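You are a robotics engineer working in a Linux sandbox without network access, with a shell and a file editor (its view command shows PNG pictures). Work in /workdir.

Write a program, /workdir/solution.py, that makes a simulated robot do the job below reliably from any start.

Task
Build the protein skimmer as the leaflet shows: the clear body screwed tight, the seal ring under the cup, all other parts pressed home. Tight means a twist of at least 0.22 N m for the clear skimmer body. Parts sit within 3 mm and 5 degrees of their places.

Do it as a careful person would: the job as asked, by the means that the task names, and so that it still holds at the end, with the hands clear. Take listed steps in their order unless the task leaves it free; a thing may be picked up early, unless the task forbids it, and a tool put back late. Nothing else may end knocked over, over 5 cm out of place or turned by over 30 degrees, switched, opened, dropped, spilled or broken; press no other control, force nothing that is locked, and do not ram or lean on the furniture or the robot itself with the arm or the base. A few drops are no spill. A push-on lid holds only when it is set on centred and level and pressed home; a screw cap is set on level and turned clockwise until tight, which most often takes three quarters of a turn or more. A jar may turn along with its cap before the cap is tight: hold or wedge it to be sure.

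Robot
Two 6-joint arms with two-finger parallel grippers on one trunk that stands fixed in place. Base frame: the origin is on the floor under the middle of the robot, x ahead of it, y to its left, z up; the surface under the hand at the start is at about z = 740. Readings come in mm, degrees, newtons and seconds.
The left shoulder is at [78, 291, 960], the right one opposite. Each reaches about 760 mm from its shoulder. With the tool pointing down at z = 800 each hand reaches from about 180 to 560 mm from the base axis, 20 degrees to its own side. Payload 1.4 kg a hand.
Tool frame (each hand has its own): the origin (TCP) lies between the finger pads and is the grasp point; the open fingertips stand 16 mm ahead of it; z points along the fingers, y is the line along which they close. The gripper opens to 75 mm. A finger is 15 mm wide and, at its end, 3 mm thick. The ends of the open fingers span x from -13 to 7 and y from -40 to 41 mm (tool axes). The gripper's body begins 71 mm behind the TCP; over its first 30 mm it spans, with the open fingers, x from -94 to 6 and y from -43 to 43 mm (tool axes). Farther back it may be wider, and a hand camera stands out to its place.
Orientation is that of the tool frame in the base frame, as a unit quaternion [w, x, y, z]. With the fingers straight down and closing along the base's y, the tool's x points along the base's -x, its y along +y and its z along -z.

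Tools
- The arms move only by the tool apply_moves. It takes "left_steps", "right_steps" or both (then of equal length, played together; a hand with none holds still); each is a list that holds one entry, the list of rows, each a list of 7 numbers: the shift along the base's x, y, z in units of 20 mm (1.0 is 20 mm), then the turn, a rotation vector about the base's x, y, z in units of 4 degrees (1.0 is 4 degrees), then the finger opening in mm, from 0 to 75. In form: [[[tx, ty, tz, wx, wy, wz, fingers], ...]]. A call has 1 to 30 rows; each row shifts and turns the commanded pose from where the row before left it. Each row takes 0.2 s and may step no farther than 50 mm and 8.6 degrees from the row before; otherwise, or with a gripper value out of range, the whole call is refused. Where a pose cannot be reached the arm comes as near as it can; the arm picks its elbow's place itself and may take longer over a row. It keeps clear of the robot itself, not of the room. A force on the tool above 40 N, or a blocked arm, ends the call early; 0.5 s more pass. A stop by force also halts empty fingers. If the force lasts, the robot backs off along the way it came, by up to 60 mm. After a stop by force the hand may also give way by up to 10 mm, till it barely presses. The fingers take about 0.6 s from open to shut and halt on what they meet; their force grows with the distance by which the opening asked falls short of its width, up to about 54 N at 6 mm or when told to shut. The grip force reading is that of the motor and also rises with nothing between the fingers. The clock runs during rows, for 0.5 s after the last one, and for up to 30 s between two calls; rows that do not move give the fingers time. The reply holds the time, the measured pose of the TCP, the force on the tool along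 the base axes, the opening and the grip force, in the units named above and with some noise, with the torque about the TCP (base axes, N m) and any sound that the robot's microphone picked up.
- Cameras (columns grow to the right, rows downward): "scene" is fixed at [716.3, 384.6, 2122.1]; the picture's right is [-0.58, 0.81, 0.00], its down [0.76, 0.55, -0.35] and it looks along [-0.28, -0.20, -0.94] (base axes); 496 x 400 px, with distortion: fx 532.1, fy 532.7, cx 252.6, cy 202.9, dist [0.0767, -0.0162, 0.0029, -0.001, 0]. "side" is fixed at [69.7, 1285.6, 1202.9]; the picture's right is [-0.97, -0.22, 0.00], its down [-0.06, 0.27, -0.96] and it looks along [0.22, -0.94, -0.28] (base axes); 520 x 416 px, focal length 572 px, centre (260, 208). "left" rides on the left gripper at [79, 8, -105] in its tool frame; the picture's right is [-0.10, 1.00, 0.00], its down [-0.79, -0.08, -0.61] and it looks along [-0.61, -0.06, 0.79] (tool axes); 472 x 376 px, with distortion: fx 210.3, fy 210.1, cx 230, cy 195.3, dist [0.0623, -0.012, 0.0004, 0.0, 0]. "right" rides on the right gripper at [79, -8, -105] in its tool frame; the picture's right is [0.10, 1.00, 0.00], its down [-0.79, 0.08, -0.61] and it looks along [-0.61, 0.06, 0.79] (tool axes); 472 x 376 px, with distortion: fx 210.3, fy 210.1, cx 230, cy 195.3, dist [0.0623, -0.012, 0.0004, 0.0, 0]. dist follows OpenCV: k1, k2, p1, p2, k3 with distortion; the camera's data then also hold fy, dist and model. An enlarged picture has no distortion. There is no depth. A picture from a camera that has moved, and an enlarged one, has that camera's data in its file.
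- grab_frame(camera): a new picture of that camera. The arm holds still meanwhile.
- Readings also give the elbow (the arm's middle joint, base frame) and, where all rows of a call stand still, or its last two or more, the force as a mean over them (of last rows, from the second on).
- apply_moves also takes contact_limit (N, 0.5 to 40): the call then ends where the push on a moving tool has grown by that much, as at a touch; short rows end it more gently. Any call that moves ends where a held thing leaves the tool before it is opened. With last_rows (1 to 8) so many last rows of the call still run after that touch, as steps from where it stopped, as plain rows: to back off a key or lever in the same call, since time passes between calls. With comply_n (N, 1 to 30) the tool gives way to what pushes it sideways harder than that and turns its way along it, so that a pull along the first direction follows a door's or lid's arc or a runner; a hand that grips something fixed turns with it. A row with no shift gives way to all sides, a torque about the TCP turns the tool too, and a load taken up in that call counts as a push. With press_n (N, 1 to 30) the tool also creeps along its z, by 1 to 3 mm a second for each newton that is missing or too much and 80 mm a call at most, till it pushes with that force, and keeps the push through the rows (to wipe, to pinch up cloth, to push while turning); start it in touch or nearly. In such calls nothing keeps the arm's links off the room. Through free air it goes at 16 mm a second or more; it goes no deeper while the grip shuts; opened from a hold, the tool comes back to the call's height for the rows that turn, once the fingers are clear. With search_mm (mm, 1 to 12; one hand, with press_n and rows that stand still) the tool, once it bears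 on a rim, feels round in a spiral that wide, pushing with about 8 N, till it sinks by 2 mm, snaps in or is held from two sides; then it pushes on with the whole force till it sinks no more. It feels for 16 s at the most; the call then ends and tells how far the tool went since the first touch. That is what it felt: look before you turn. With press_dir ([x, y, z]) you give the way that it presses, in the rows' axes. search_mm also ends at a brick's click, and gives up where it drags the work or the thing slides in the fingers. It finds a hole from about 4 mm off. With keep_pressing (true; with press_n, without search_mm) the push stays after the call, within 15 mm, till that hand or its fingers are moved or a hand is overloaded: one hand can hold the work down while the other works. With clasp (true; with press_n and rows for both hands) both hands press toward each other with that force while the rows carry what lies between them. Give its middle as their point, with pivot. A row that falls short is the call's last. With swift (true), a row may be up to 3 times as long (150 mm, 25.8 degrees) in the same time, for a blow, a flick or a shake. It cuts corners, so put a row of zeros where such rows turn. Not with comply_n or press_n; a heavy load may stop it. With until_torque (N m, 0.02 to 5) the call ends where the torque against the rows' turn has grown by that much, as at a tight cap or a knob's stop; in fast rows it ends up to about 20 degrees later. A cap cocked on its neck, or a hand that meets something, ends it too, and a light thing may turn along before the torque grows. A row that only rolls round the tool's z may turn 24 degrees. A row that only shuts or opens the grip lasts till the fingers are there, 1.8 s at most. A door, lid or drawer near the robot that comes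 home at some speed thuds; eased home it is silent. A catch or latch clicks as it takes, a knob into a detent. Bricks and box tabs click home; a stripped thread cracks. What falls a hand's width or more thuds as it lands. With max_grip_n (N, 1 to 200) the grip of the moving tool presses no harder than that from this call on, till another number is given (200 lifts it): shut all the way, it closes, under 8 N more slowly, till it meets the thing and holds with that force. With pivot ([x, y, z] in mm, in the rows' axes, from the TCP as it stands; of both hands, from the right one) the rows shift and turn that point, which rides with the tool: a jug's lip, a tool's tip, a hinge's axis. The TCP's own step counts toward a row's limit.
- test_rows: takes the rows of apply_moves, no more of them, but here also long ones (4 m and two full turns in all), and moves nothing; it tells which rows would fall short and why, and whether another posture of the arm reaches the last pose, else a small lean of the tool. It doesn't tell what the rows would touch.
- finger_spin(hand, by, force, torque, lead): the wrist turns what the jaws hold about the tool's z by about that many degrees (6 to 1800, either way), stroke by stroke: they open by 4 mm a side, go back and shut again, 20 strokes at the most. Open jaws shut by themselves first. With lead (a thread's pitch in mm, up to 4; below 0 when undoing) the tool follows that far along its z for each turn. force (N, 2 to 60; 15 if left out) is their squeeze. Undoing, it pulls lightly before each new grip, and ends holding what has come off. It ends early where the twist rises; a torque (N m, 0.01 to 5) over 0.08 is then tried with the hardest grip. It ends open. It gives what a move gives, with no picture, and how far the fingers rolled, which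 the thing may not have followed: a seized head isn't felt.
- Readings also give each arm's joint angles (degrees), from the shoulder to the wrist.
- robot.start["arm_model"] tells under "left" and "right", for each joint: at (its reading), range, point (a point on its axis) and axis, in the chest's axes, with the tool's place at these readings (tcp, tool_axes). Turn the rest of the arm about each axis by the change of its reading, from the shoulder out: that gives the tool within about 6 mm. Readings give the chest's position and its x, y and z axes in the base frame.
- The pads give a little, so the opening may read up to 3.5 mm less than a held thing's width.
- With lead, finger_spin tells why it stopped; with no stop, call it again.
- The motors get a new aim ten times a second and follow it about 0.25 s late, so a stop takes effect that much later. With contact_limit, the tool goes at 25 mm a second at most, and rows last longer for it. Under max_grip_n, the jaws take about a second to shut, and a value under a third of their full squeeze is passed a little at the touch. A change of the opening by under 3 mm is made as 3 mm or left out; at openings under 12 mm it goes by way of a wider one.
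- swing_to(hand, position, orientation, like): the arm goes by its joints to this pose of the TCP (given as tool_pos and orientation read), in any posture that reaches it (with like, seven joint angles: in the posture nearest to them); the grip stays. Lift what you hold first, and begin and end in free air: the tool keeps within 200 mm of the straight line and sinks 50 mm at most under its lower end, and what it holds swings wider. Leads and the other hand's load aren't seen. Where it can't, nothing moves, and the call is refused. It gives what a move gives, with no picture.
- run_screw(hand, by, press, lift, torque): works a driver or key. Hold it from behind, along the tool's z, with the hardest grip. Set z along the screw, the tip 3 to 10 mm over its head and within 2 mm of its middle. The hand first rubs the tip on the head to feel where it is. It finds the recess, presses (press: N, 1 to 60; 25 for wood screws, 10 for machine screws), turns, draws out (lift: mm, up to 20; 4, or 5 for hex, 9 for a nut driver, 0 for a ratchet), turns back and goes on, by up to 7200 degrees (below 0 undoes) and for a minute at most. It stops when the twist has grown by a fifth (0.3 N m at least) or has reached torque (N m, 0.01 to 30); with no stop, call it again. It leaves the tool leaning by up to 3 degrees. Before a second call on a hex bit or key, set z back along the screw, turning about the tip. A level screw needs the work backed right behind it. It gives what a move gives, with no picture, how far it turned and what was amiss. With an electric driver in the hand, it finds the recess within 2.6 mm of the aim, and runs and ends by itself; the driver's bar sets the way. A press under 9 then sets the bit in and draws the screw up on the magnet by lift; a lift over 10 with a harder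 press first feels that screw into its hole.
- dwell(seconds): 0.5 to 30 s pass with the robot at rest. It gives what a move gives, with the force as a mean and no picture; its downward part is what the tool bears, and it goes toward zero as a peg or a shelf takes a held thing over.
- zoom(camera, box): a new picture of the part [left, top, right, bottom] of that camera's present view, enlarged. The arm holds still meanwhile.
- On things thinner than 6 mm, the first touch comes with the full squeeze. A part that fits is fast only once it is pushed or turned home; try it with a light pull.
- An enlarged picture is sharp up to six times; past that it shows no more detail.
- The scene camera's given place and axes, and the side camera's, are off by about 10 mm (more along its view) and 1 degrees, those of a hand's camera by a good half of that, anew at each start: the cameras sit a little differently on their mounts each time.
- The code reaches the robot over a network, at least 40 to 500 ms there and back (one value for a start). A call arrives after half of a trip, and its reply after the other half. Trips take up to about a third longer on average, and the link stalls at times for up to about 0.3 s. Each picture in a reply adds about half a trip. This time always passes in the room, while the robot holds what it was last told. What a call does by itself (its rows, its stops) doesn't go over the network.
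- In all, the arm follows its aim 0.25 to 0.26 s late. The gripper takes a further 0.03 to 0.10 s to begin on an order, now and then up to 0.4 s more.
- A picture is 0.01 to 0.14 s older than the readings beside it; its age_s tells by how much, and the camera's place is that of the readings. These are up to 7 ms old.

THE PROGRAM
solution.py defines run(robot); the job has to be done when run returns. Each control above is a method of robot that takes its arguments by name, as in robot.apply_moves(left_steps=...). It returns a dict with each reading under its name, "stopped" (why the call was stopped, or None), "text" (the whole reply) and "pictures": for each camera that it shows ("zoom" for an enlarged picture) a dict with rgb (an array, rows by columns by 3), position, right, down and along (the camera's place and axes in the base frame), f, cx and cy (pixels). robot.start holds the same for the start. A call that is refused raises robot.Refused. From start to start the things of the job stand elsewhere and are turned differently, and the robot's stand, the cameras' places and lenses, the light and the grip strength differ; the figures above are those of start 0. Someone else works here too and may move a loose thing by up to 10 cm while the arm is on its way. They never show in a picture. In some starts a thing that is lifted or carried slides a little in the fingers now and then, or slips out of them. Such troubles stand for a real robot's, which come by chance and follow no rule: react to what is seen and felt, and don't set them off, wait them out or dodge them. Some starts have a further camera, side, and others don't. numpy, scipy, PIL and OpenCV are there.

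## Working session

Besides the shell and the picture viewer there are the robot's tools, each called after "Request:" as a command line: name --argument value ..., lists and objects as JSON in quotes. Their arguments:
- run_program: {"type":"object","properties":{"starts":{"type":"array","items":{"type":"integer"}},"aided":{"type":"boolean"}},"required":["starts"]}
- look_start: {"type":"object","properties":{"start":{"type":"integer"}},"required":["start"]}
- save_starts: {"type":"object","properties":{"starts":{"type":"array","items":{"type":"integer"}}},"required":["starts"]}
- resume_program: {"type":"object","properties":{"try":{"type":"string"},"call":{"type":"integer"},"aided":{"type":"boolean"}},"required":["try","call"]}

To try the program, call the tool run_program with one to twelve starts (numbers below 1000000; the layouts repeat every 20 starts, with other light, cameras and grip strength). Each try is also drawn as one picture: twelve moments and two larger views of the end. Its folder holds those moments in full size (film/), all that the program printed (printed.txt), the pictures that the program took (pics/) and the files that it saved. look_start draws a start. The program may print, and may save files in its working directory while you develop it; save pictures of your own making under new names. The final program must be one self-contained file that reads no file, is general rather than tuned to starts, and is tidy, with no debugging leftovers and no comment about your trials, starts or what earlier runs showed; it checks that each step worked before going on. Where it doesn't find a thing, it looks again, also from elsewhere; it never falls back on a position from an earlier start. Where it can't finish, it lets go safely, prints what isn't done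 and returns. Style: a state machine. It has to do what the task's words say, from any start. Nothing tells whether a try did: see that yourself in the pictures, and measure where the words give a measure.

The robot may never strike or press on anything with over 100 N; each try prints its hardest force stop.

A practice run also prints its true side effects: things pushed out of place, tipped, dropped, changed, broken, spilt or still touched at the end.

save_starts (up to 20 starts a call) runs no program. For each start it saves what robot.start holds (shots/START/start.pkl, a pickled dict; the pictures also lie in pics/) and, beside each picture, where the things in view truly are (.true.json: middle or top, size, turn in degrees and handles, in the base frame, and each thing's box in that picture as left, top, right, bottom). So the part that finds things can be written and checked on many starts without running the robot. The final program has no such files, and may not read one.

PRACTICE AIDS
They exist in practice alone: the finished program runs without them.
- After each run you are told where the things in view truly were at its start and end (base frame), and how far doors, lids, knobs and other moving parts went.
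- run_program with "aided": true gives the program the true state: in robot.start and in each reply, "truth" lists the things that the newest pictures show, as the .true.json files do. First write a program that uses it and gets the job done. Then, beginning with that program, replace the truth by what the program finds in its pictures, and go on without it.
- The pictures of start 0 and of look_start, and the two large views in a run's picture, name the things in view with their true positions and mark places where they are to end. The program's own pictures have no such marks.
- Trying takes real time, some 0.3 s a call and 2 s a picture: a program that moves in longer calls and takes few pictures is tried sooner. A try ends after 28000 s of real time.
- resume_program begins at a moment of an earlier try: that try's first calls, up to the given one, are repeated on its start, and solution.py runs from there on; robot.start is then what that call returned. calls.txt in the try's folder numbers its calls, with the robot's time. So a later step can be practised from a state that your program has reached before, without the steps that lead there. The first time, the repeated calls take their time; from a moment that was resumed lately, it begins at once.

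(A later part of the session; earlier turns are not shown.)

```bash
cd /workdir && cat src/f_belief.py src/z_dev.py
```

```text
# ------------------------------------------------------------------ what is believed about poses


class Belief:
    """A Kalman filter over small corrections to everything that is not known exactly."""

    def __init__(self):
        self.P = np.zeros((0, 0))
        self.members = []

    def enlist(self, member, count):
        self.P = np.pad(self.P, (0, count))
        self.members.append(member)
        return slice(len(self.P) - count, len(self.P))

    def learn(self, H, S, mean, covariance):
        """Takes in that H times the corrections, expected to vary by S, has this mean and covariance."""
        K = np.linalg.solve(S, H @ self.P).T
        self.P -= K @ (S - covariance) @ K.T
        self.P = (self.P + self.P.T) / 2
        for member in self.members:
            member.correct(K[member.slots] @ mean)

    def measure(self, H, values, noise):
        self.learn(H, H @ self.P @ H.T + np.diag(np.square(noise)), values, 0.0)

    def restate(self, slots, rows):
        """Replaces some corrections by linear combinations of all."""
        A = np.eye(len(self.P))
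        A[slots] = rows
        self.P = A @ self.P @ A.T


class Frame:
    """A pose that is known only roughly. It rides on its parent, if it has one."""

    def __init__(self, belief, T, parent=None):
        self.belief = belief
        self.slots = belief.enlist(self, 6)
        self.put(T, parent)

    @property
    def T(self):
        return self.parent.T @ self.local if self.parent else self.local

    def put(self, T, parent=None):
        """Sets the pose anew, as exact in the parent's frame."""
        self.parent, self.local = parent, inv(parent.T) @ T if parent else T
        self.belief.P[self.slots] = self.belief.P[:, self.slots] = 0

    def correct(self, step):
        self.local = self.local @ pose(step[:3], rot(step[3:]))

    def own_slope(self, pivot):
        T = self.T
        return moved_pivot(T[:3, 3], pivot) @ np.kron(np.eye(2), T[:3, :3])

    def slope(self, pivot):
        """The twist of this frame about a pivot for each of the filter's corrections."""
        J = self.parent.slope(pivot) if self.parent else np.zeros((6, len(self.belief.P)))
        J[:, self.slots] += self.own_slope(pivot)
        return J

    def loosen(self, shift, turn, axes=np.eye(3), pivot=None):
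        """Allows for an unseen move."""
        B = np.linalg.solve(self.own_slope(self.T[:3, 3] if pivot is None else pivot), spreads(shift, turn, axes))
        self.belief.P[self.slots, self.slots] += B @ B.T

    def hand_over(self, parent):
        """From now on it rides on another parent, or on none."""
        T = self.T
        J = self.slope(T[:3, 3]) - (parent.slope(T[:3, 3]) if parent else 0)
        self.belief.restate(self.slots, np.linalg.solve(self.own_slope(T[:3, 3]), J))
        self.parent, self.local = parent, inv(parent.T) @ T if parent else T

    def doubt(self, other, pivot):
        """The slope and the covariance of this frame's twist against another frame."""
        H = self.slope(pivot) - (other.slope(pivot) if other else 0)
        return H, H @ self.belief.P @ H.T

    def pin(self, T, pivot, shift, turn, axes=np.eye(3), other=None):
        """Takes in that this frame is at T, within these spreads along and about some axes."""
        A = np.kron(np.eye(2), axes.T)
        self.belief.measure(A @ self.doubt(other, pivot)[0], A @ twist_between(self.T, T, pivot),
                            np.diag(spreads(shift, turn)))


class Part(Frame, Thing):
    """A thing of the job, or one that stands in the way."""

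    def __init__(self, belief, name):
        Frame.__init__(self, belief, np.eye(4))
        self.name, self.shape = name, SHAPES.get(name)
        self.known = False

    @property
    def middle(self):
        return at(self.T, middle(self.name))

    @property
    def slant(self):
        return angle_between(self.axis, EZ) / DEG

    def rest_pose(self):
        """The pose in which it would come to rest on the table from where it is."""
        slant = min(RESTS[self.name], key=lambda s: abs(s - self.slant))
        model = resting(self.name, slant, azimuth(self.axis), self.middle[:2])
        T = turned(self.T, turn_onto(self.axis, model[:3, 2]), self.middle)
        return shifted(T, at(model, middle(self.name)) - self.middle)

    def stand(self, T, shift, turn):
        """It has been found resting on the table at about T."""
        self.put(T)
        self.put(self.rest_pose())
        self.known = True
        self.jostle(shift, turn)

    def jostle(self, shift, turn):
        """Allows for an unseen move along the table."""
        spins = self.name not in ROUND or abs(self.axis[2]) < 0.99
        self.loosen((shift, shift, 0.1), (0.1 * DEG, 0.1 * DEG, turn if spins else 0.1 * DEG), pivot=self.middle)


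class Linkage:
    """Where an arm truly is at given joint readings. Its errors: the joints' zeros, the place and tilt of
    its root, the sag of four joints under the hand's weight, and a rest that wanders as the arm moves."""
    ZEROS, SHIFT, TILT, SAG, WANDER = slice(0, 6), slice(6, 9), slice(9, 12), slice(12, 16), slice(16, 22)
    WANDER_SPREAD = np.r_[[2.0] * 3, [0.4 * DEG] * 3]
    HAND_MIDDLE = vec(-40, 0, -100)

    def __init__(self, belief, side, q):
        self.belief, self.side = belief, side
        self.slots = belief.enlist(self, 22)
        self.errors = np.zeros(22)
        self.errors[self.SAG] = vec(2, 2, 9, 12) * DEG
        usual = joints(side, tool_pose(SHOULDER[side] + vec(340, 0, -80), 0.0, 0.0))
        self.usual_levers = 0.0
        self.usual_levers = self.levers(usual)
        B = np.diag(np.r_[vec(1.5, 2.5, 2.5, 5, 4, 4) * DEG, [7] * 3, [DEG] * 3, vec(4, 4, 5, 6) * DEG,
                          self.WANDER_SPREAD])
        B[self.SHIFT, self.ZEROS] = -jacobian(side, usual)[:3] @ B[self.ZEROS, self.ZEROS]
        belief.P[self.slots, self.slots] = B @ B.T
        self.q, self.T = q, self.chain(q)[0]

    def levers(self, q):
        T, points, axes = chain(self.side, q)
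        arms = at(T, self.HAND_MIDDLE)[..., None, :] - points[..., 1:5, :]
        return cross(axes[..., 1:5, :], arms)[..., 2] / -1000 - self.usual_levers

    def joint_errors(self, q):
        errors = self.errors[self.ZEROS] + 0 * q
        errors[..., 1:5] += self.errors[self.SAG] * self.levers(q)
        return errors

    def root(self):
        return twisted(np.eye(4), self.errors[6:12], SHOULDER[self.side])

    def chain(self, q):
        """The tool's true pose, a point on each joint's axis, and these axes."""
        T, points, axes = chain(self.side, q + self.joint_errors(q))
        root, wander = self.root(), self.errors[self.WANDER]
        T = root @ T
        return pose(T[..., :3, 3] + wander[:3], rot(wander[3:]) @ T[..., :3, :3]), at(root, points), axes @ root[:3, :3].T

    def solve(self, T):
        """The joint readings at which the tool truly is at T."""
        wander = self.errors[self.WANDER]
        true = joints(self.side, inv(self.root()) @ pose(T[..., :3, 3] - wander[:3], rot(-wander[3:]) @ T[..., :3, :3]))
        q = true - self.errors[self.ZEROS]
        for _ in range(2):
            q = true - self.joint_errors(q)
        return q

    def advance(self, q):
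        """Takes in new joint readings."""
        before, self.q, self.T = self.T, q, self.chain(q)[0]
        distance, angle = gap(before, self.T)
        kept = math.exp(-distance / 400 - angle / (70 * DEG))
        wander = np.arange(len(self.belief.P))[self.slots][self.WANDER]
        self.belief.P[wander] *= kept
        self.belief.P[:, wander] *= kept
        self.belief.P[wander, wander] += (1 - kept ** 2) * self.WANDER_SPREAD ** 2
        self.errors[self.WANDER] *= kept
        self.T = self.chain(q)[0]

    def correct(self, step):
        self.errors += step
        self.T = self.chain(self.q)[0]

    def slope(self, pivot):
        T, points, axes = self.chain(self.q)
        by_joint = np.vstack([cross(axes, pivot - points).T, axes.T])
        J = np.zeros((6, len(self.belief.P)))
        J[:, self.slots] = np.hstack([by_joint, moved_pivot(SHOULDER[self.side], pivot),
                                      by_joint[:, 1:5] * self.levers(self.q), moved_pivot(T[:3, 3], pivot)])
        return J
# ---- development wrapper (not in the final program)
import pickle, time, io, os, traceback
np.set_printoptions(precision=2, suppress=True, linewidth=200, legacy="1.25")
RESUME = None
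STOP_AT = None
#OPTIONS
LOG = {"calls": [], "sights": [], "states": []}
COUNT = [0]
TRUTH = {}
NAMES={'skimmer base':'base','black seal ring':'ring','red bubble plate':'plate','clear skimmer body':'body','collection cup':'cup','red cup lid':'lid','grey drain pipe':'pipe','red level knob':'knob','blue air tube':'tube','white air muffler':'muffler','skimmer parts holder':'holder'}
_print = print
def print(*a, **k):
    def f(x):
        if isinstance(x, (float, np.floating)): return "%.2f" % x
        if isinstance(x, tuple): return "(" + ", ".join(str(f(y)) for y in x) + ")"
        return x
    with open("trace.txt", "a") as out: _print("[%d]" % COUNT[0], *map(f, a), file=out)
    if a and isinstance(a[0], str) and (":" in a[0] or a[0].startswith("Not")): _print("[%d]" % COUNT[0], *map(f, a))

class Recorder:
    def __init__(self, robot):
        self._robot, self.start, self.Refused = robot, robot.start, robot.Refused
    def __getattr__(self, name):
        if name.startswith("_"): raise AttributeError(name)
        def call(**kw):
            reply = getattr(self._robot, name)(**kw)
            COUNT[0] += 1
            slim = {k: v for k, v in reply.items() if k != "pictures"}
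            slim["pictures"] = {c: {k: v for k, v in p.items() if k != "rgb"} for c, p in reply.get("pictures", {}).items()}
            LOG["calls"].append((COUNT[0], name, kw, slim))
            for t in reply.get("truth") or []:
                if t["name"] in NAMES: TRUTH[NAMES[t["name"]]] = t
            if name not in ("zoom", "grab_frame"):
                side = kw.get("hand") or ("left" if "left_steps" in kw else "right")
                rows = kw.get(side + "_steps", [[]])[0]
                extra = {k: v for k, v in reply.items() if "sound" in k or "heard" in k}
                print("   ~", name[:5], side[0], len(rows), "t%.0f" % reply["time_s"], np.array(reply[side + "_tool_pos"]), "F", np.array(reply[side + "_ft_force"]),
                      "M", np.array(reply[side + "_ft_torque"]), "w", reply[side + "_width"], reply[side + "_grasp_force"], reply["stopped"] or "", extra or "")
            return reply
        return call

class _P(pickle.Pickler):
    def persistent_id(self, o):
        if isinstance(o, type) and globals().get(o.__name__) is o and o.__module__ == Assembly.__module__: return ("class", o.__name__)
        if isinstance(o, Recorder): return ("robot", 0)
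        if isinstance(o, np.ndarray) and o.ndim == 3 and o.size > 100000: return ("none", 0)
        if isinstance(o, list):
            for n, s in SHAPES.items():
                if o is s: return ("shape", n)
def _load(data, robot):
    class U(pickle.Unpickler):
        def persistent_load(self, i):
            return {"class": lambda: globals()[i[1]], "robot": lambda: robot, "none": lambda: None, "shape": lambda: SHAPES[i[1]]}[i[0]]()
    return U(io.BytesIO(data)).load()

_fits = []
_Fit_init = Fit.__init__
def _fit(self, *a, **k):
    _Fit_init(self, *a, **k); _fits.append(self)
Fit.__init__ = _fit
_sight = Eyes.sight
def _logged_sight(self, view, camera, part, *a, **k):
    del _fits[:]
    C, T0 = camera.T.copy(), part.T.copy()
    world = [(p.name, p.T.copy(), 0) for p in self.parts.values() if p.known and p is not part] + [("fingers", m.fingers.T.copy(), m.width) for m in self.arms.values() if m.fingers is not part]
    result = _sight(self, view, camera, part, *a, **k)
    best = max(_fits, key=lambda f: f.support - f.surprise / 200) if _fits else None
    group = bool(a and a[0] or k.get("group"))
    if best is not None:
        LOG["sights"].append(dict(call=COUNT[0], world=world, cam=camera.name, part=part.name, group=group, result=result, C=C, T0=T0, T=best.T, width=self.arms[camera.name].width if camera.name in self.arms else 0,
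                                  support=best.support, surprise=best.surprise, count=best.count))
        _seen.append("%s%s%s %.2f/%.0f/%d/%.1f" % ("*" if group else "", part.name, "" if result == SEEN else "!" + result, best.support, best.surprise, best.count, norm(best.twist[:3])))
    else: _seen.append(part.name + "-")
    return result
_seen = []
Eyes.sight = _logged_sight
def _wrap_look(name):
    inner = getattr(Eyes, name)
    def outer(self, cam, *a, **k):
        del _seen[:]
        r = inner(self, cam, *a, **k)
        print("   o", name, cam, "; ".join(_seen))
        return r
    setattr(Eyes, name, outer)
for _n in ("look", "glance"): _wrap_look(_n)

class _Stop(BaseException): pass
def _wrap_state(name):
    inner = getattr(Assembly, name)
    @functools.wraps(inner)
    def outer(self, *a):
        buf = io.BytesIO(); _P(buf).dump(self)
        part = self.part.name if self.part else ""
        LOG["states"].append((COUNT[0], name, part, buf.getvalue()))
        if TRUTH and part in TRUTH and name in ("choose", "release", "press", "screw", "check"):
            t, b = TRUTH[part], TRUTH.get("base", {})
            print("   truth", t["centre"], t["tilt"], t["yaw"], t["foot_top_z"], "base", b.get("centre"), b.get("yaw"), b.get("tilt"))
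        print("==", name, part, self.arm.side if self.arm else "", "wall %.0f cpu %.0f" % (time.time() - T0[0], time.process_time()))
        if STOP_AT and STOP_AT(self, name, part): raise _Stop
        return inner(self, *a)
    setattr(Assembly, name, outer)
for _n in STATES if "STATES" in globals() else "survey calibrate choose reach grasp set_down line_up press screw slip_on release check recover inspect finish give_up put_back explore".split():
    if hasattr(Assembly, _n): _wrap_state(_n)
T0 = [time.time()]

def run(robot):
    robot = Recorder(robot)
    try:
        if RESUME:
            log = pickle.load(open("/workdir/runs/%s/log.pkl" % RESUME[0], "rb"))
            call, state, _, data = [s for s in log["states"] if s[0] == RESUME[1] and (len(RESUME) < 3 or s[1] == RESUME[2])][0]
            COUNT[0] = call
            job = _load(data, robot)
            job.run(getattr(job, state))
        else:
            Assembly(robot).run()
    except _Stop:
        pass
    except Exception:
        _print(traceback.format_exc())
    finally:
        pickle.dump(LOG, open("log.pkl", "wb"))
        _print("wall %.0f cpu %.0f calls %d" % (time.time() - T0[0], time.process_time(), COUNT[0]))
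```

```bash
cd /workdir && cat src/d_vision.py src/e_search.py
```

```text
# ------------------------------------------------------------------ pictures and edge fitting

# Colours as multiples of the table's red, green and blue.
COLOURS = np.array([(1, 1, 1), (1, 1, 1), (2.35, 1.7, 1.25), (2.1, 0.36, 0.26), (0.45, 0.33, 0.25),
                    (0.85, 0.68, 0.56), (2.2, 1.3, 0.65), (0.35, 0.62, 1.05), (1.2, 1.12, 1.03),
                    (1.28, 1.17, 1.1), (0.5, 0.37, 0.28)])
FAINT = (UNKNOWN, BLUE_TOP, CLEAR, MILKY)
DARK = 0.1  # what is darker drowns in grain
COLOUR_SPREAD = 0.15 + 0.02 * np.eye(3)  # of a step in colour: shade upsets its lightness far more than its hue
LIGHTNESS = unit(vec(1, 0.6, 0.3))


def shaded(colour, up):
    """The look of faces whose normals point upward by so much."""
    depth = np.where(np.isin(colour, FAINT), 0.1, 0.32)
    return COLOURS[colour] * (1 - depth * (1 - np.maximum(up, -0.4)))[:, None]


def table_colour(rgb):
    """The usual colour of the bluish pixels."""
    pixels = cv2.blur(rgb, (5, 5))[::4, ::4].reshape(-1, 3).astype(float) + 1
    blueness = pixels[:, 2] / pixels[:, 0]
    usable = (pixels[:, 2] > 35) & (pixels[:, 2] < 1.7 * pixels[:, 1])
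    chosen = usable & (blueness > 0.85 * np.percentile(blueness[usable], 90)) if usable.any() else ~usable
    return np.median(pixels[chosen], 0)


class View:
    """A picture as from a pinhole camera at pose T, in multiples of the table's colour."""

    def __init__(self, picture, table=None):
        rgb = np.ascontiguousarray(picture["rgb"])
        self.f, self.centre = picture["f"], vec(picture["cx"], picture["cy"])
        if picture.get("dist") is not None:
            K = np.array([[self.f, 0, self.centre[0]], [0, self.f, self.centre[1]], [0, 0, 1]])
            lens = K.copy()
            lens[1, 1] = picture.get("fy", self.f)
            maps = cv2.initUndistortRectifyMap(lens, np.asarray(picture["dist"], float), None, K,
                                               rgb.shape[1::-1], cv2.CV_32FC1)
            rgb = cv2.remap(rgb, *maps, cv2.INTER_LINEAR, borderMode=cv2.BORDER_REPLICATE)
        u, _, v = np.linalg.svd(np.column_stack([picture["right"], picture["down"], picture["along"]]))
        self.T = pose(picture["position"], u @ v)
        self.rgb = rgb
        self.size = vec(*rgb.shape[1::-1])
        self.table = table_colour(rgb) if table is None else table
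        self.image = (rgb / self.table).astype(np.float32)
        self.blurred = {}

    @property
    def origin(self):
        return self.T[:3, 3]

    def project(self, points):
        p = at(inv(self.T), points)
        return self.centre + self.f * p[..., :2] / np.maximum(p[..., 2:], 1.0)

    def rays(self, pixels):
        p = (np.asarray(pixels, float) - self.centre) / self.f
        return unit(np.concatenate([p, np.ones_like(p[..., :1])], -1)) @ self.T[:3, :3].T

    def on_level(self, pixels, z):
        rays = self.rays(pixels)
        return self.origin + rays * (z - self.origin[2]) / np.minimum(rays[..., 2:], -1e-3)

    def shows(self, pixels, margin=2):
        return ((pixels >= margin) & (pixels <= self.size - 1 - margin)).all(-1)

    def sample(self, pixels, blur):
        if blur not in self.blurred:
            self.blurred[blur] = cv2.GaussianBlur(self.image, (0, 0), blur)
        return cv2.remap(self.blurred[blur], pixels.astype(np.float32), None, cv2.INTER_LINEAR,
                         borderMode=cv2.BORDER_REPLICATE)


class Outline:
    """The edges of one thing that a view should show, and the change of colour across each."""

    def __init__(self, view, thing, world, spacing=5.0, side=1.5):
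        self.view, self.thing = view, thing
        eye = view.origin
        spacing *= norm(thing.origin - eye) / view.f
        parts = [(at(T, p), t @ T[:3, :3].T, np.full(len(p), solid.colour))
                 for solid in thing.shape if solid.fitted for T in [thing.T @ solid.place]
                 for p, t in solid.edges(at(inv(T), eye), spacing)]
        points, tangents, colours = (np.concatenate(c) for c in zip(*parts))
        pixels = view.project(points)
        along = view.project(points + tangents * 0.1) - pixels
        distance = np.linalg.norm(points - eye, axis=1)
        keep = view.shows(pixels) & (np.linalg.norm(along, axis=1) * distance > 0.025 * view.f)
        keep[keep] = cast(world, eye, view.rays(pixels[keep]))[0] > distance[keep] - 0.6
        points, pixels, colours = points[keep], pixels[keep], colours[keep]
        normals = unit(along[keep])[:, ::-1] * vec(-1, 1)
        (_, c0, up0), (_, c1, up1) = (cast(world, eye, view.rays(pixels + s * normals)) for s in (-side, side))
        a, b = shaded(c0, up0), shaded(c1, up1)
        change = (b - a) / ((a + b) / 2 + DARK)
        unknown = (c0 == UNKNOWN) | (c1 == UNKNOWN) | (c0 == CLEAR) | (c1 == CLEAR)
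        faint = np.isin(c0, FAINT) & np.isin(c1, FAINT)
        probe = np.where(faint[:, None], np.sign(change[:, :1]) * LIGHTNESS, change @ np.linalg.inv(COLOUR_SPREAD))
        contrast = (probe * change).sum(1) / np.maximum(norm(change), 1.0)
        clear = colours == CLEAR
        keep = ((c0 == colours) | (c1 == colours)) & (faint | ~clear) & (norm(change) > 0.12)
        keep &= ((c0 != FINGER) & (c1 != FINGER)) | (colours == FINGER)
        self.local, self.normals = at(inv(thing.T), points[keep]), normals[keep]
        self.probe = probe[keep] / contrast[keep, None]
        pale = ((c0 == WHITE) | (c1 == WHITE)) & (c0 != BLUE_TOP) & (c1 != BLUE_TOP)
        self.leniency = np.select([unknown | (c0 == c1), pale], [0.8, 0.4], 0.0)[keep]
        self.trust = np.select([clear, c0 == c1, unknown], [0.3, 0.4, 0.7], 1.0)[keep]

    def __len__(self):
        return len(self.local)

    def points(self):
        return at(self.thing.T, self.local)

    def pixels(self):
        return self.view.project(self.points())

    def steps(self, pixels, blur, evenly=False):
        """How much of the expected step in colour shows at these pixels (one row for each edge point), and
        how much of any step. Steps count against the colour on the spot, or `evenly` against a row's mean."""
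        across = self.normals[:, None] * blur
        a, b = self.view.sample(pixels - across, blur), self.view.sample(pixels + across, blur)
        level = (a + b) / 2 + DARK
        step = (b - a) / (0.55 * (level.mean(1, keepdims=True) if evenly else level))
        return (step * self.probe[:, None]).sum(2), norm(step) / 0.45

    def scores(self, shifts, blur):
        """How well the outline suits the picture when moved by each of these shifts (0 to 1)."""
        if len(self) < 8:
            return np.zeros(len(shifts))
        expected, any_step = self.steps(self.pixels()[:, None] + shifts, blur)
        steps = np.maximum(expected / 0.8, np.minimum(any_step, 1) * (self.leniency[:, None] ** 2))
        return self.trust @ np.minimum(steps, 1) / self.trust.sum()

    def search(self, reach):
        """Finds up to three edges in the picture across from each edge point."""
        pixels = self.pixels()
        offsets = np.arange(-reach - 1, reach + 1.5)
        line = pixels[:, None] + offsets[:, None] * self.normals[:, None]
        along = self.normals[:, None, ::-1] * vec(1.5, -1.5)
        expected, any_step = np.mean([self.steps(line + k * along, 0.9, True) for k in (-1, 0, 1)], 0)
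        steps = np.maximum(expected, any_step * self.leniency[:, None])
        before, middle, after = steps[:, :-2], steps[:, 1:-1], steps[:, 2:]
        strength = np.maximum(np.minimum(expected, 1), np.minimum(any_step, 1) * self.leniency[:, None])[:, 1:-1]
        peaks = np.where((middle > before) & (middle >= after) & (strength > 0.15), strength, 0)
        where = offsets[1:-1] + 0.5 * (before - after) / np.minimum(before - 2 * middle + after, -1e-6)
        best = np.argsort(-peaks * np.exp(-0.5 * (offsets[1:-1] / reach) ** 2), 1)[:, :3]
        self.strength = np.take_along_axis(peaks, best, 1)
        self.found = np.take_along_axis(where, best, 1) + (pixels * self.normals).sum(1)[:, None]

    def misfit(self, slack):
        """Each point's distance from its likeliest edge, and the weight that this deserves."""
        misses = self.found - (self.pixels() * self.normals).sum(1)[:, None]
        weights = self.strength / (1 + (misses / slack) ** 2) ** 2
        best = weights.argmax(1)[:, None]
        return np.take_along_axis(misses, best, 1)[:, 0], np.take_along_axis(weights, best, 1)[:, 0] * self.trust

    def slopes(self, pivot):
        """Change of each point's place along its normal, in pixels, for a twist of the thing about a pivot."""
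        points = self.points()
        p = at(inv(self.view.T), points)
        depth = np.c_[self.normals, -(self.normals * p[:, :2]).sum(1) / p[:, 2]]
        shift = (depth * self.view.f / p[:, 2:]) @ self.view.T[:3, :3].T
        return np.c_[shift, cross(points - pivot, shift)]

    def support(self):
        """The share of the outline that has an edge right on it."""
        if len(self) < 8:
            return 0.0
        misses = self.found - (self.pixels() * self.normals).sum(1)[:, None]
        slack = max(1.3, 0.4 * self.view.f / norm(self.points().mean(0) - self.view.origin))
        met = (np.minimum(self.strength / 0.45, 1) * (np.abs(misses) < slack)).max(1)
        return float(np.average(met, weights=self.trust ** 2))


def spreads(shift, turn, axes=np.eye(3)):
    """The six twists, as columns, that stand for one standard deviation along and about some axes."""
    return np.kron(np.eye(2), axes) * np.r_[np.broadcast_to(shift, 3), np.broadcast_to(turn, 3)]


class Fit:
    """Moves a thing till its outline lies on a picture's edges; `basis` holds the twists that come cheap."""

    def __init__(self, view, thing, others, basis, pivot, start=np.zeros(6), reaches=(8, 4, 3)):
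        ghost = Thing(thing.shape, twisted(thing.T, basis @ start, pivot))
        used, H = start.copy(), np.eye(6)
        for reach in reaches:
            outline = Outline(view, ghost, [ghost] + others)
            if len(outline) < 8:
                break
            outline.search(reach)
            for slack in np.geomspace(reach * 0.7, max(0.9, reach * 0.2), 5):
                misses, weights = outline.misfit(slack)
                J = outline.slopes(pivot + basis[:3] @ used) @ basis
                weights = weights / (1.5 * max(1.0, slack / 2)) ** 2
                H = np.eye(6) + J.T @ (J * weights[:, None])
                used += np.linalg.solve(H, J.T @ (misses * weights) - used)
                ghost.T = twisted(thing.T, basis @ used, pivot)
        self.T, self.twist, self.surprise = ghost.T, basis @ used, float(used @ used)
        self.covariance = basis @ np.linalg.solve(H, basis.T)
        self.support, self.count = outline.support(), len(outline)


def best_shifts(view, things, others, reach, count=1):
    """The shifts in pixels, up to `reach`, that lay the things' outlines best on the picture."""
    stride = max(1, math.ceil(reach / 14))
    blur = max(0.9, 0.7 * stride)
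    grid = np.arange(-math.ceil(reach / stride), math.ceil(reach / stride) + 1) * float(stride)
    shifts = np.stack(np.meshgrid(grid, grid), -1).reshape(-1, 2)
    outlines = [Outline(view, thing, things + others, spacing=8, side=max(1.5, blur)) for thing in things]
    scores = sum(o.scores(shifts, blur) * len(o) for o in outlines)
    scores = (scores * (1 - 0.15 * (shifts ** 2).sum(1) / reach ** 2)).reshape(len(grid), -1).astype(np.float32)
    peaks = np.where(scores >= cv2.dilate(scores, np.ones((5, 5))), scores, -1).ravel()
    order = np.argsort(-peaks)[:count]
    return shifts[order[peaks[order] >= min(0.6 * peaks.max(), peaks.max())]]
# ------------------------------------------------------------------ searching a picture for things

KEY_COLOUR = {"base": BLACK, "holder": WOOD, "leaflet": WHITE, "plate": RED, "body": WHITE, "ring": BLACK,
              "cup": RED, "lid": RED, "pipe": GREY, "knob": RED, "tube": BLUE, "muffler": WHITE}


def stitched(whole, tiles):
    """One large picture from a camera's whole picture and enlarged parts of it."""
    view = View(whole)
    scale = float(np.median([tile["f"] for tile in tiles])) / view.f
    centre = (view.centre + 0.5) * scale - 0.5
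    coarse = cv2.resize(view.rgb, None, fx=scale, fy=scale, interpolation=cv2.INTER_CUBIC).astype(np.float32)
    fine = coarse.copy()
    for tile in tiles:
        s = view.f * scale / tile["f"]
        M = np.c_[s * np.eye(2), centre - s * vec(tile["cx"], tile["cy"])]
        patch = cv2.warpAffine(tile["rgb"].astype(np.float32), M, coarse.shape[1::-1], borderValue=(-1e6,) * 3)
        inside = patch[..., 0] >= 0
        fine[inside] = patch[inside] * coarse[inside].mean(0) / patch[inside].mean(0)
    return {**whole, "rgb": fine.clip(0, 255).astype(np.uint8), "f": view.f * scale, "dist": None,
            "cx": centre[0], "cy": centre[1]}


def ramp(x, low, high):
    return np.clip((x - low) / (high - low), 0, 1)


def likeness(image):
    """For each colour, how much each pixel looks like it (0 to 1)."""
    r, light, b = np.moveaxis(np.log(image + 0.02), -1, 0)
    u, v = r - light, b - light
    warm, red = (u - v) / 2, ramp(np.minimum(u, u + v), 0.07, 0.17)
    blue = ramp(v, 0.1, 0.18) * ramp(-light, 0.1, 0.25)
    maps = np.zeros((FINGER + 1,) + light.shape, np.float32)
    maps[BLUE_TOP] = ramp(-np.abs(warm), -0.12, -0.07) * ramp(light, -0.6, -0.4) * ramp(-light, -0.45, -0.3)
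    maps[WHITE] = ramp(warm, 0.07, 0.13) * ramp(-warm, -0.5, -0.33) * ramp(light, -0.25, 0.1)
    maps[WOOD] = ramp(warm, 0.22, 0.3) * ramp(light, -0.5, -0.1)
    maps[BLACK] = ramp(-light, 0.25, 0.45) * ramp(warm, 0.04, 0.1)
    maps[GREY] = ramp(-light, 0.3, 0.5) * ramp(-warm, -0.25, -0.15) * (1 - blue)
    maps *= 1 - red
    maps[RED], maps[BLUE] = red, blue
    return maps


class Search:
    """Finds things on the table in a view by their colours, and makes sure by their edges."""

    def __init__(self, view):
        self.view = view
        image = cv2.GaussianBlur(view.image, (0, 0), 0.7)
        bare = likeness(image)[BLUE_TOP][..., None] + 1e-3
        wide = (int(view.f / 14) | 1,) * 2
        usual = cv2.blur(cv2.blur((image - 1) * bare, wide), wide)
        usual = 1 + usual / (cv2.blur(cv2.blur(bare, wide), wide)[..., None] + 0.02)
        self.maps = likeness(image / usual)
        bare = cv2.morphologyEx((self.maps[BLUE_TOP] > 0.6).astype(np.uint8), cv2.MORPH_OPEN, np.ones((7, 7)))
        contours = cv2.findContours(bare, cv2.RETR_EXTERNAL, cv2.CHAIN_APPROX_SIMPLE)[0]
        self.top = cv2.convexHull(max(contours, key=cv2.contourArea))[:, 0] if contours else np.zeros((3, 2), np.int32)

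    def near_edge(self):
        """The x at which the table begins."""
        grid = np.stack(np.meshgrid(np.arange(100.0, 500, 4), np.arange(-400.0, 400, 10), [TABLE]), -1)[:, :, 0]
        bare = cv2.remap(self.maps[BLUE_TOP], self.view.project(grid).astype(np.float32), None, cv2.INTER_LINEAR)
        return grid[0, np.cumsum(bare.mean(0) - 0.5).argmin(), 0] + 4

    def patch(self, thing, world, n=28):
        """Pixels on and around a thing, and the colour that each should have."""
        view = self.view
        corners = view.project(at(thing.T, thing.corners()))
        low, high = corners.min(0), corners.max(0)
        pitch = max(1.0, math.sqrt(np.prod(high - low)) / n)
        grid = np.stack(np.meshgrid(*(np.arange(a - 3 * pitch, b + 3 * pitch, pitch) for a, b in zip(low, high))), -1)
        rays = view.rays(grid.reshape(-1, 2))
        far, colour, _ = cast([thing], view.origin, rays, (CLEAR, MILKY))
        own = (colour > BLUE_TOP).reshape(grid.shape[:2]).astype(np.uint8)
        keep = cv2.dilate(own, np.ones((5, 5))).ravel() > 0
        if world:
            distance, other, _ = cast(world, view.origin, rays)
            keep &= (other <= BLUE_TOP) | (distance > far)
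        return grid.reshape(-1, 2)[keep], np.maximum(colour[keep], BLUE_TOP)

    def match(self, pixels, colour, shifts):
        """How well the colours of a patch suit the picture when it is moved by each of these shifts."""
        where = np.rint(pixels + shifts[:, None]).astype(int)
        shown = self.view.shows(where, 0)
        where[~shown] = 0
        values = np.where(shown, self.maps[colour, where[..., 1], where[..., 0]], 0.5)
        kinds = [colour == c for c in np.unique(colour)]
        weights = np.sqrt([kind.sum() for kind in kinds])
        return np.exp(sum(w * np.log(values[:, kind].mean(1) + 0.05) for w, kind in zip(weights, kinds))
                      / max(weights.sum(), 1e-9))

    def seeds(self, name, world):
        """Pixels of a thing's key colour that nothing known accounts for, in groups that lie close together."""
        view = self.view
        stride = max(2, round(view.f / 1200 * (12 if name == "leaflet" else 2.5)))
        area = cv2.dilate(cv2.fillConvexPoly(np.zeros(self.maps.shape[1:], np.uint8), self.top, 1), np.ones((15, 15)))
        pixels = np.argwhere((self.maps[KEY_COLOUR[name]] * area)[::stride, ::stride] > 0.5)[:, ::-1] * stride
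        if len(pixels) and world:
            pixels = pixels[cast(world, view.origin, view.rays(pixels))[1] <= BLUE_TOP]
        cells = np.unique(pixels // (0.09 * view.f), axis=0, return_inverse=True)[1].ravel()
        return [pixels[cells == k] for k in np.unique(cells) if (cells == k).sum() > 2]

    def guesses(self, name, slant, groups, count):
        """The few poses that suit the colours best, for one way to rest."""
        view, found = self.view, []
        yaws = np.arange(-130, -49, 8) if name == "leaflet" else np.arange(0, 360, 6 if name == "body" else 15)
        for seeds in groups:
            spot = view.on_level(seeds.mean(0), TABLE + 20)[:2]
            for yaw in (0,) if name in ROUND and slant % 180 == 0 else yaws:
                thing = Thing(SHAPES[name], resting(name, slant, yaw * DEG, spot))
                pixels, colour = self.patch(thing, [], 32 if name == "body" else 18)
                keyed = pixels[colour == KEY_COLOUR[name]]
                if len(keyed):
                    key = keyed[np.exp(-norm(keyed[:, None] - keyed) / 4).sum(1).argmax()]
                    scores = self.match(pixels, colour, seeds - key)
                    found.append((scores.max(), self.slid(name, thing.T, seeds[scores.argmax()] - key)))
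        distinct = []
        for score, T in sorted(found, key=lambda guess: -guess[0]):
            if score > 0.25 and all(gap(T, other)[0] > 12 or gap(T, other)[1] > 14 * DEG for other in distinct):
                distinct.append(T)
                if len(distinct) == count:
                    break
        return distinct

    def slid(self, name, T, shift):
        """A pose slid along the table so far that the thing's picture moves by so many pixels."""
        start = at(T, middle(name))
        return shifted(T, self.view.on_level(self.view.project(start) + shift, start[2]) - start)

    def rate(self, name, T, world):
        """Settles a guess on the picture's edges; gives its score (0 to 1) and the pose."""
        thing = Thing(SHAPES[name], T)
        if name == "cup":
            reach = 24 * self.view.f / norm(thing.origin - self.view.origin)
            thing.T = self.slid(name, T, best_shifts(self.view, [thing], world, reach)[0])
        turn = 0 if name in ROUND and abs(T[2, 2]) > 0.99 else 10 * DEG
        fit = Fit(self.view, thing, world, spreads((10, 10, 1.5), (0.5 * DEG, 0.5 * DEG, turn)),
                  at(thing.T, middle(name)), reaches=(20, 10, 4) if name == "leaflet" else (8, 4, 3))
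        thing.T = fit.T
        score = fit.support * float(self.match(*self.patch(thing, world), np.zeros((1, 2)))[0])
        if name in ("plate", "lid") and (self.holes(thing.T) > 0.03) != (name == "plate"):
            score *= 0.5
        return score, thing.T

    def holes(self, T):
        """How clearly a disc shows the bubble plate's ring of sixteen holes."""
        angles = np.arange(96) * math.pi / 48
        red = self.view.sample(self.view.project(at(T, heading(angles) * 22.5 + EZ * 4))[None], 0.7)[0, :, 0]
        return abs(np.fft.rfft(red)[16]) / red.sum()

    def find(self, name, world):
        """Scores and poses of a thing, best first. The usual way to rest has the benefit of the doubt."""
        groups, found = self.seeds(name, world), []
        for slant in RESTS[name]:
            usual = slant == RESTS[name][0]
            for T in self.guesses(name, slant, groups, 6 if usual else 3):
                score, T = self.rate(name, T, world)
                found.append((score * (1.0 if usual else 0.75), T))
        return sorted(found, key=lambda rated: -rated[0])
```

```bash
cd /workdir && cat src/b_solids.py tmp/sub.py tmp/plan.py; ls runs exp tmp | head -120
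```

```text
# ------------------------------------------------------------------ solids
# A shape is a list of solids. A solid gives the edges that an eye sees on it, the hits of rays
# and the distance of points.

UNKNOWN, BLUE_TOP, WHITE, RED, BLACK, GREY, WOOD, BLUE, CLEAR, MILKY, FINGER = range(11)


def dashes(a, b, spacing):
    """Points strewn along the line from a to b, and its direction at each."""
    n = max(1, int(norm(b - a) / spacing))
    s = (np.arange(n)[:, None] + 0.5) / n
    return a + s * (b - a), np.tile(unit(b - a), (n, 1))


class Lathe:
    """A solid of revolution. Its profile of (radius, height) runs outward, up and back in."""

    def __init__(self, colour, profile, place=None, fitted=True):
        self.colour, self.fitted = colour, fitted
        self.place = np.eye(4) if place is None else place
        self.a = np.array(profile, float)
        self.b = np.roll(self.a, -1, 0)
        step = unit(self.b - self.a)
        self.normals = np.c_[step[:, 1], -step[:, 0]]
        self.corners = self.a[((step * np.roll(step, 1, 0)).sum(1) < 0.85) & (self.a[:, 0] > 0)]
        low, high = self.a[:, 1].min(), self.a[:, 1].max()
        around = heading(np.arange(12) * 30 * DEG)
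        self.points = np.vstack([around * r + EZ * z for r, z in self.a[ConvexHull(self.a).vertices]])
        self.middle = vec(0, 0, (low + high) / 2)
        self.bound = math.hypot(self.a[:, 0].max(), (high - low) / 2)

    def edges(self, eye, spacing):
        found = []
        for r, z in self.corners:
            t = np.linspace(0, 2 * math.pi, max(12, int(2 * math.pi * r / spacing)), endpoint=False)
            found.append((np.c_[r * np.cos(t), r * np.sin(t), 0 * t + z],
                          np.c_[-np.sin(t), np.cos(t), 0 * t]))
        for a, b, n in zip(self.a, self.b, self.normals):
            if n[0] < 0.3 or b[1] - a[1] < 2:
                continue
            c = (a[0] + n[1] / n[0] * (a[1] - eye[2])) / max(math.hypot(eye[0], eye[1]), 1e-6)
            for sign in (-1, 1) if abs(c) < 1 else ():
                out = heading(azimuth(eye) + sign * math.acos(c))
                found.append(dashes(out * a[0] + EZ * a[1], out * b[0] + EZ * b[1], spacing))
        return found

    def hits(self, eye, rays):
        (r0, z0), (r1, z1) = self.a.T, self.b.T
        flat = np.abs(z1 - z0) < 1e-6
        slope = (r1 - r0) / np.where(flat, 1, z1 - z0)
        r_eye = r0 + slope * (eye[2] - z0)
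        dx, dy, dz = rays.T[:, :, None]
        qa = dx * dx + dy * dy - (slope * dz) ** 2
        qb = eye[0] * dx + eye[1] * dy - r_eye * slope * dz
        square = qb * qb - qa * (eye[0] ** 2 + eye[1] ** 2 - r_eye ** 2)
        with np.errstate(all="ignore"):
            t = np.where(flat, (z0 - eye[2]) / dz, (-qb - np.sign(self.normals[:, 0]) * np.sqrt(square)) / qa)
            x, y, z = eye[0] + t * dx, eye[1] + t * dy, eye[2] + t * dz
            r = np.hypot(x, y)
            inside = np.where(flat, (r - r0) * (r - r1) <= 0, (z - z0) * (z - z1) <= 0)
        t = np.where(inside & (t > 0), t, np.inf)
        face = t.argmin(1)
        t = t.min(1)
        out = unit((eye + np.where(np.isfinite(t), t, 0)[:, None] * rays) * vec(1, 1, 0))
        return t, out * self.normals[face, :1] + EZ * self.normals[face, 1:]

    def distance(self, points):
        p = np.c_[norm(points[:, :2]), points[:, 2]][:, None]
        real = self.a[:, 0] + self.b[:, 0] > 0
        a, step = self.a[real], (self.b - self.a)[real]
        s = np.clip(((p - a) * step).sum(2) / (step ** 2).sum(1), 0, 1)
        rise = (p[..., 1] - a[:, 1]) / np.where(step[:, 1] == 0, 1e-9, step[:, 1])
        crossings = ((rise >= 0) & (rise < 1) & (p[..., 0] < a[:, 0] + rise * step[:, 0])).sum(1)
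        return norm(p - a - s[..., None] * step).min(1) * np.where(crossings % 2, -1, 1)


class Block:
    """The convex hull of some points. A rounded one shows its outline only."""

    def __init__(self, colour, points, rounded=False, fitted=True):
        self.colour, self.rounded, self.fitted = colour, rounded, fitted
        self.place = np.eye(4)
        self.points = np.array(points, float)
        hull = ConvexHull(self.points)
        self.planes = hull.equations
        self.faces = np.unique(self.planes.round(4), axis=0)
        if rounded:
            self.faces = self.faces[np.abs(self.faces[:, :3]).max(1) > 0.9999]
        self.seams = [(np.delete(hull.simplices[f], k), f, g)
                      for f, around in enumerate(hull.neighbors) for k, g in enumerate(around)
                      if f < g and self.planes[f, :3] @ self.planes[g, :3] < 0.9999]
        self.middle = self.points.mean(0)
        self.bound = np.linalg.norm(self.points - self.middle, axis=1).max()

    def edges(self, eye, spacing):
        front = self.planes @ np.r_[eye, 1] > 0
        found = []
        for ends, f, g in self.seams:
            a, b = self.points[ends]
            crease = front[f] and not self.rounded and self.planes[f, :3] @ self.planes[g, :3] < 0.85
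            if (front[f] != front[g] or crease) and norm(b - a) > 2.5:
                found.append(dashes(a, b, spacing))
        return found

    def hits(self, eye, rays):
        rate = rays @ self.planes[:, :3].T
        with np.errstate(all="ignore"):
            t = -(self.planes @ np.r_[eye, 1]) / rate
        entering = np.where(rate < 0, t, -np.inf)
        enter, leave = entering.max(1), np.where(rate > 0, t, np.inf).min(1)
        return np.where((enter < leave) & (enter > 0), enter, np.inf), self.planes[entering.argmax(1), :3]

    def distance(self, points):
        return (points @ self.faces[:, :3].T + self.faces[:, 3]).max(1)


class Balls:
    """Spheres that stand for an arm."""
    colour, fitted, place = FINGER, False, np.eye(4)

    def __init__(self, centres, radii):
        self.centres, self.radii = centres, radii
        self.middle = centres.mean(0)
        self.bound = (norm(centres - self.middle) + radii).max()

    def hits(self, eye, rays):
        to = self.centres - eye
        along = rays @ to.T
        square = along ** 2 - (to ** 2).sum(1) + self.radii ** 2
        t = np.where((square > 0) & (along > 0), along - np.sqrt(np.abs(square)), np.inf)
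        return t.min(1), -rays

    def distance(self, points):
        return (cdist(points, self.centres) - self.radii).min(1)


def box(colour, low, high, rounding=0.0, fitted=True):
    low, high = np.array(low, float), np.array(high, float)
    signs = np.array([(x, y, z) for x in (-1, 1) for y in (-1, 1) for z in (-1, 1)])
    core = (low + high) / 2 + signs * ((high - low) / 2 - rounding)
    if not rounding:
        return Block(colour, core, fitted=fitted)
    bulge = np.vstack([np.eye(3), (1 - np.eye(3)) / math.sqrt(2)]) * rounding
    return Block(colour, np.vstack([core + signs * b for b in bulge]), rounded=True, fitted=fitted)


class Thing:
    """A shape at a pose."""

    def __init__(self, shape, T):
        self.shape, self.T = shape, T

    @property
    def origin(self):
        return self.T[:3, 3]

    @property
    def axis(self):
        return self.T[:3, 2]

    def corners(self):
        """Points, in its own frame, between which all of it lies."""
        return np.vstack([at(solid.place, solid.points) for solid in self.shape])


def cast(things, eye, rays, through=()):
    """Distance, colour and upward part of the normal where each ray first meets something."""
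    with np.errstate(all="ignore"):
        far = np.where(rays[:, 2] < -0.05, (TABLE - 0.5 - eye[2]) / rays[:, 2], np.inf)
        x, y, _ = (eye + rays * far[:, None]).T
        colour = np.where((np.abs(x - 600) < 320) & (np.abs(y) < 560), BLUE_TOP, UNKNOWN)
    up = np.ones(len(rays))
    far = far + 30
    for thing in things:
        for solid in thing.shape:
            if solid.colour in through:
                continue
            T = thing.T @ solid.place
            to = at(T, solid.middle) - eye
            near = np.flatnonzero(to @ to - (rays @ to) ** 2 < solid.bound ** 2)
            if len(near):
                t, normal = solid.hits(at(inv(T), eye), rays[near] @ T[:3, :3])
                first = t < far[near]
                near = near[first]
                far[near], colour[near], up[near] = t[first], solid.colour, normal[first] @ T[2, :3]
    return far, colour, up


def clearance(centres, radii, things, most=60.0):
    """For stacks of spheres, the least gap between any of a stack and the things; at most `most`."""
    flat, radii = centres.reshape(-1, 3), np.broadcast_to(radii, centres.shape[:-1]).ravel()
    gaps = np.full(len(flat), most)
    for thing in things:
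        local = at(inv(thing.T), flat)
        for solid in thing.shape:
            near = np.flatnonzero(norm(local - at(solid.place, solid.middle)) < solid.bound + radii + gaps)
            if len(near):
                gaps[near] = np.minimum(gaps[near], solid.distance(at(inv(solid.place), local[near])) - radii[near])
    return gaps.reshape(centres.shape[:-1]).min(-1)
def sub(f,a,b,n=1):
    f='/workdir/src/'+f if '/' not in f else f
    s=open(f).read(); assert s.count(a)>=1,(f,a); open(f,'w').write(s.replace(a,b) if n==0 else s.replace(a,b,n))
def between(f,a,b,new):
    f='/workdir/src/'+f
    s=open(f).read(); i=s.index(a); j=s.index(b,i+1) if b else len(s); open(f,'w').write(s[:i]+new+s[j:])
exec(open('/workdir/exp/dev.py').read())
class R: pass
def setup(s):
    robot=R(); robot.start=pickle.load(open(f'shots/{s}/start.pkl','rb'))
    B=Belief(); parts={n:Part(B,n) for n in SHAPES}; arms={h:Arm(robot,B,h) for h in SHOULDER}
    f=f'tmp/lay{s}.pkl'
    if not os.path.exists(f):
        v=View(pickle.load(open(f'tmp/mos{s}.pkl','rb'))); S=Search(v); W=[]; found={}
        for n in ('leaflet','base','holder','body','muffler','lid','plate','knob','cup','pipe'):
            r=S.find(n,W); found[n]=r[0][1] if r and r[0][0]>.3 else true_things(survey_truth(s).values())[n].T; W.append(Thing(SHAPES[n],found[n]))
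        found['ring']=found['holder']@pose((RING_X,0,19)); found['tube']=found['holder']@pose((TUBE_X,0,10))
        pickle.dump((found,S.near_edge()),open(f,'wb'))
    found,edge=pickle.load(open(f,'rb'))
    for n,T in found.items():
        if n in('ring','tube'): parts[n].put(T); parts[n].known=True
        else: parts[n].stand(T,1,DEG)
    P=Planner(parts,arms); P.near_edge=edge
    for a in arms.values(): a.linkage.advance(joints(a.side,tool_pose((150,520*a.sign,1020),-15*a.sign*DEG,22*DEG)))
    return parts,arms,P
def desc(m,part):
    T=part.T@m.hold; return '%s%d'%(m.side[0].upper(),round(angle_between(-m.hold[:3,2],EZ)/DEG))
if __name__=='__main__':
  for s in map(int,sys.argv[1:]):
    parts,arms,P=setup(s); t0=time.time(); names=list(SEATS)
    m=P.base_move(names); out=['edge %d cost %.0f'%(P.near_edge,P.cost)]
    if m: out.append(desc(m,parts['base'])+'->(%d,%d,%d)'%(*m.goal[:2,3],azimuth(m.goal[:3,0])/DEG)); parts['base'].put(m.goal)
    out.append('%.0fs'%(time.time()-t0))
    for n in names:
        o=n+':'
        for k in range(5):
            try: m=P.next_move(n)
            except Trouble as e: o+='FAIL'; break
            if k==0: o+='[%.0f]'%P.cost
            o+=desc(m,parts[n])+('>' if m.goal is not None else '')
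            if m.goal is None: break
            parts[n].put(m.goal)
        parts[n].put(home_pose(n,parts['base'].T)); out.append(o)
    print(s,'%.0fs'%(time.time()-t0),*out,flush=True)
exp:
common.py
dev.py
e1.py
e2.py
e3.py
e4.py
e5.py

runs:
002_start4
003_start4
004_start4
005_start4
006_start4
007_start4
008_start4
009_start0
009_start1
009_start10
009_start11
009_start2
009_start3
009_start4
009_start5
009_start6
009_start7
009_start8
009_start9
010_start12
010_start13
010_start14
010_start15
010_start16
010_start17
010_start18
010_start19
011_start14
011_start6
012_start0
012_start14
012_start6
013_start0
013_start14
013_start6
014_start0
014_start14
014_start6

tmp:
a.png
b.png
ba.py
bar.py
base1.py
base2.py
base3.py
col.py
d_old.py
ev.py
find.py
find2.py
fing.py
fing2.py
fk.py
hand.py
k.py
kin.py
kin2.py
kin3.py
kin4.pkl
kin4.py
kin5.pkl
lay.py
lay0.pkl
lay1.pkl
lay10.pkl
lay11.pkl
lay12.pkl
lay13.pkl
lay14.pkl
lay15.pkl
lay16.pkl
lay17.pkl
lay18.pkl
lay19.pkl
lay2.pkl
lay3.pkl
lay4.pkl
lay5.pkl
lay6.pkl
lay7.pkl
lay8.pkl
lay9.pkl
leaf.png
leaf.py
leaf2.py
mos.py
mos0.pkl
mos1.pkl
mos10.pkl
mos11.pkl
mos12.pkl
mos13.pkl
mos14.pkl
mos15.pkl
mos16.pkl
mos17.pkl
mos18.pkl
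mos19.pkl
mos2.pkl
mos3.pkl
mos4.pkl
mos5.pkl
mos6.pkl
mos7.pkl
mos8.pkl
mos9.pkl
o1
o2
```

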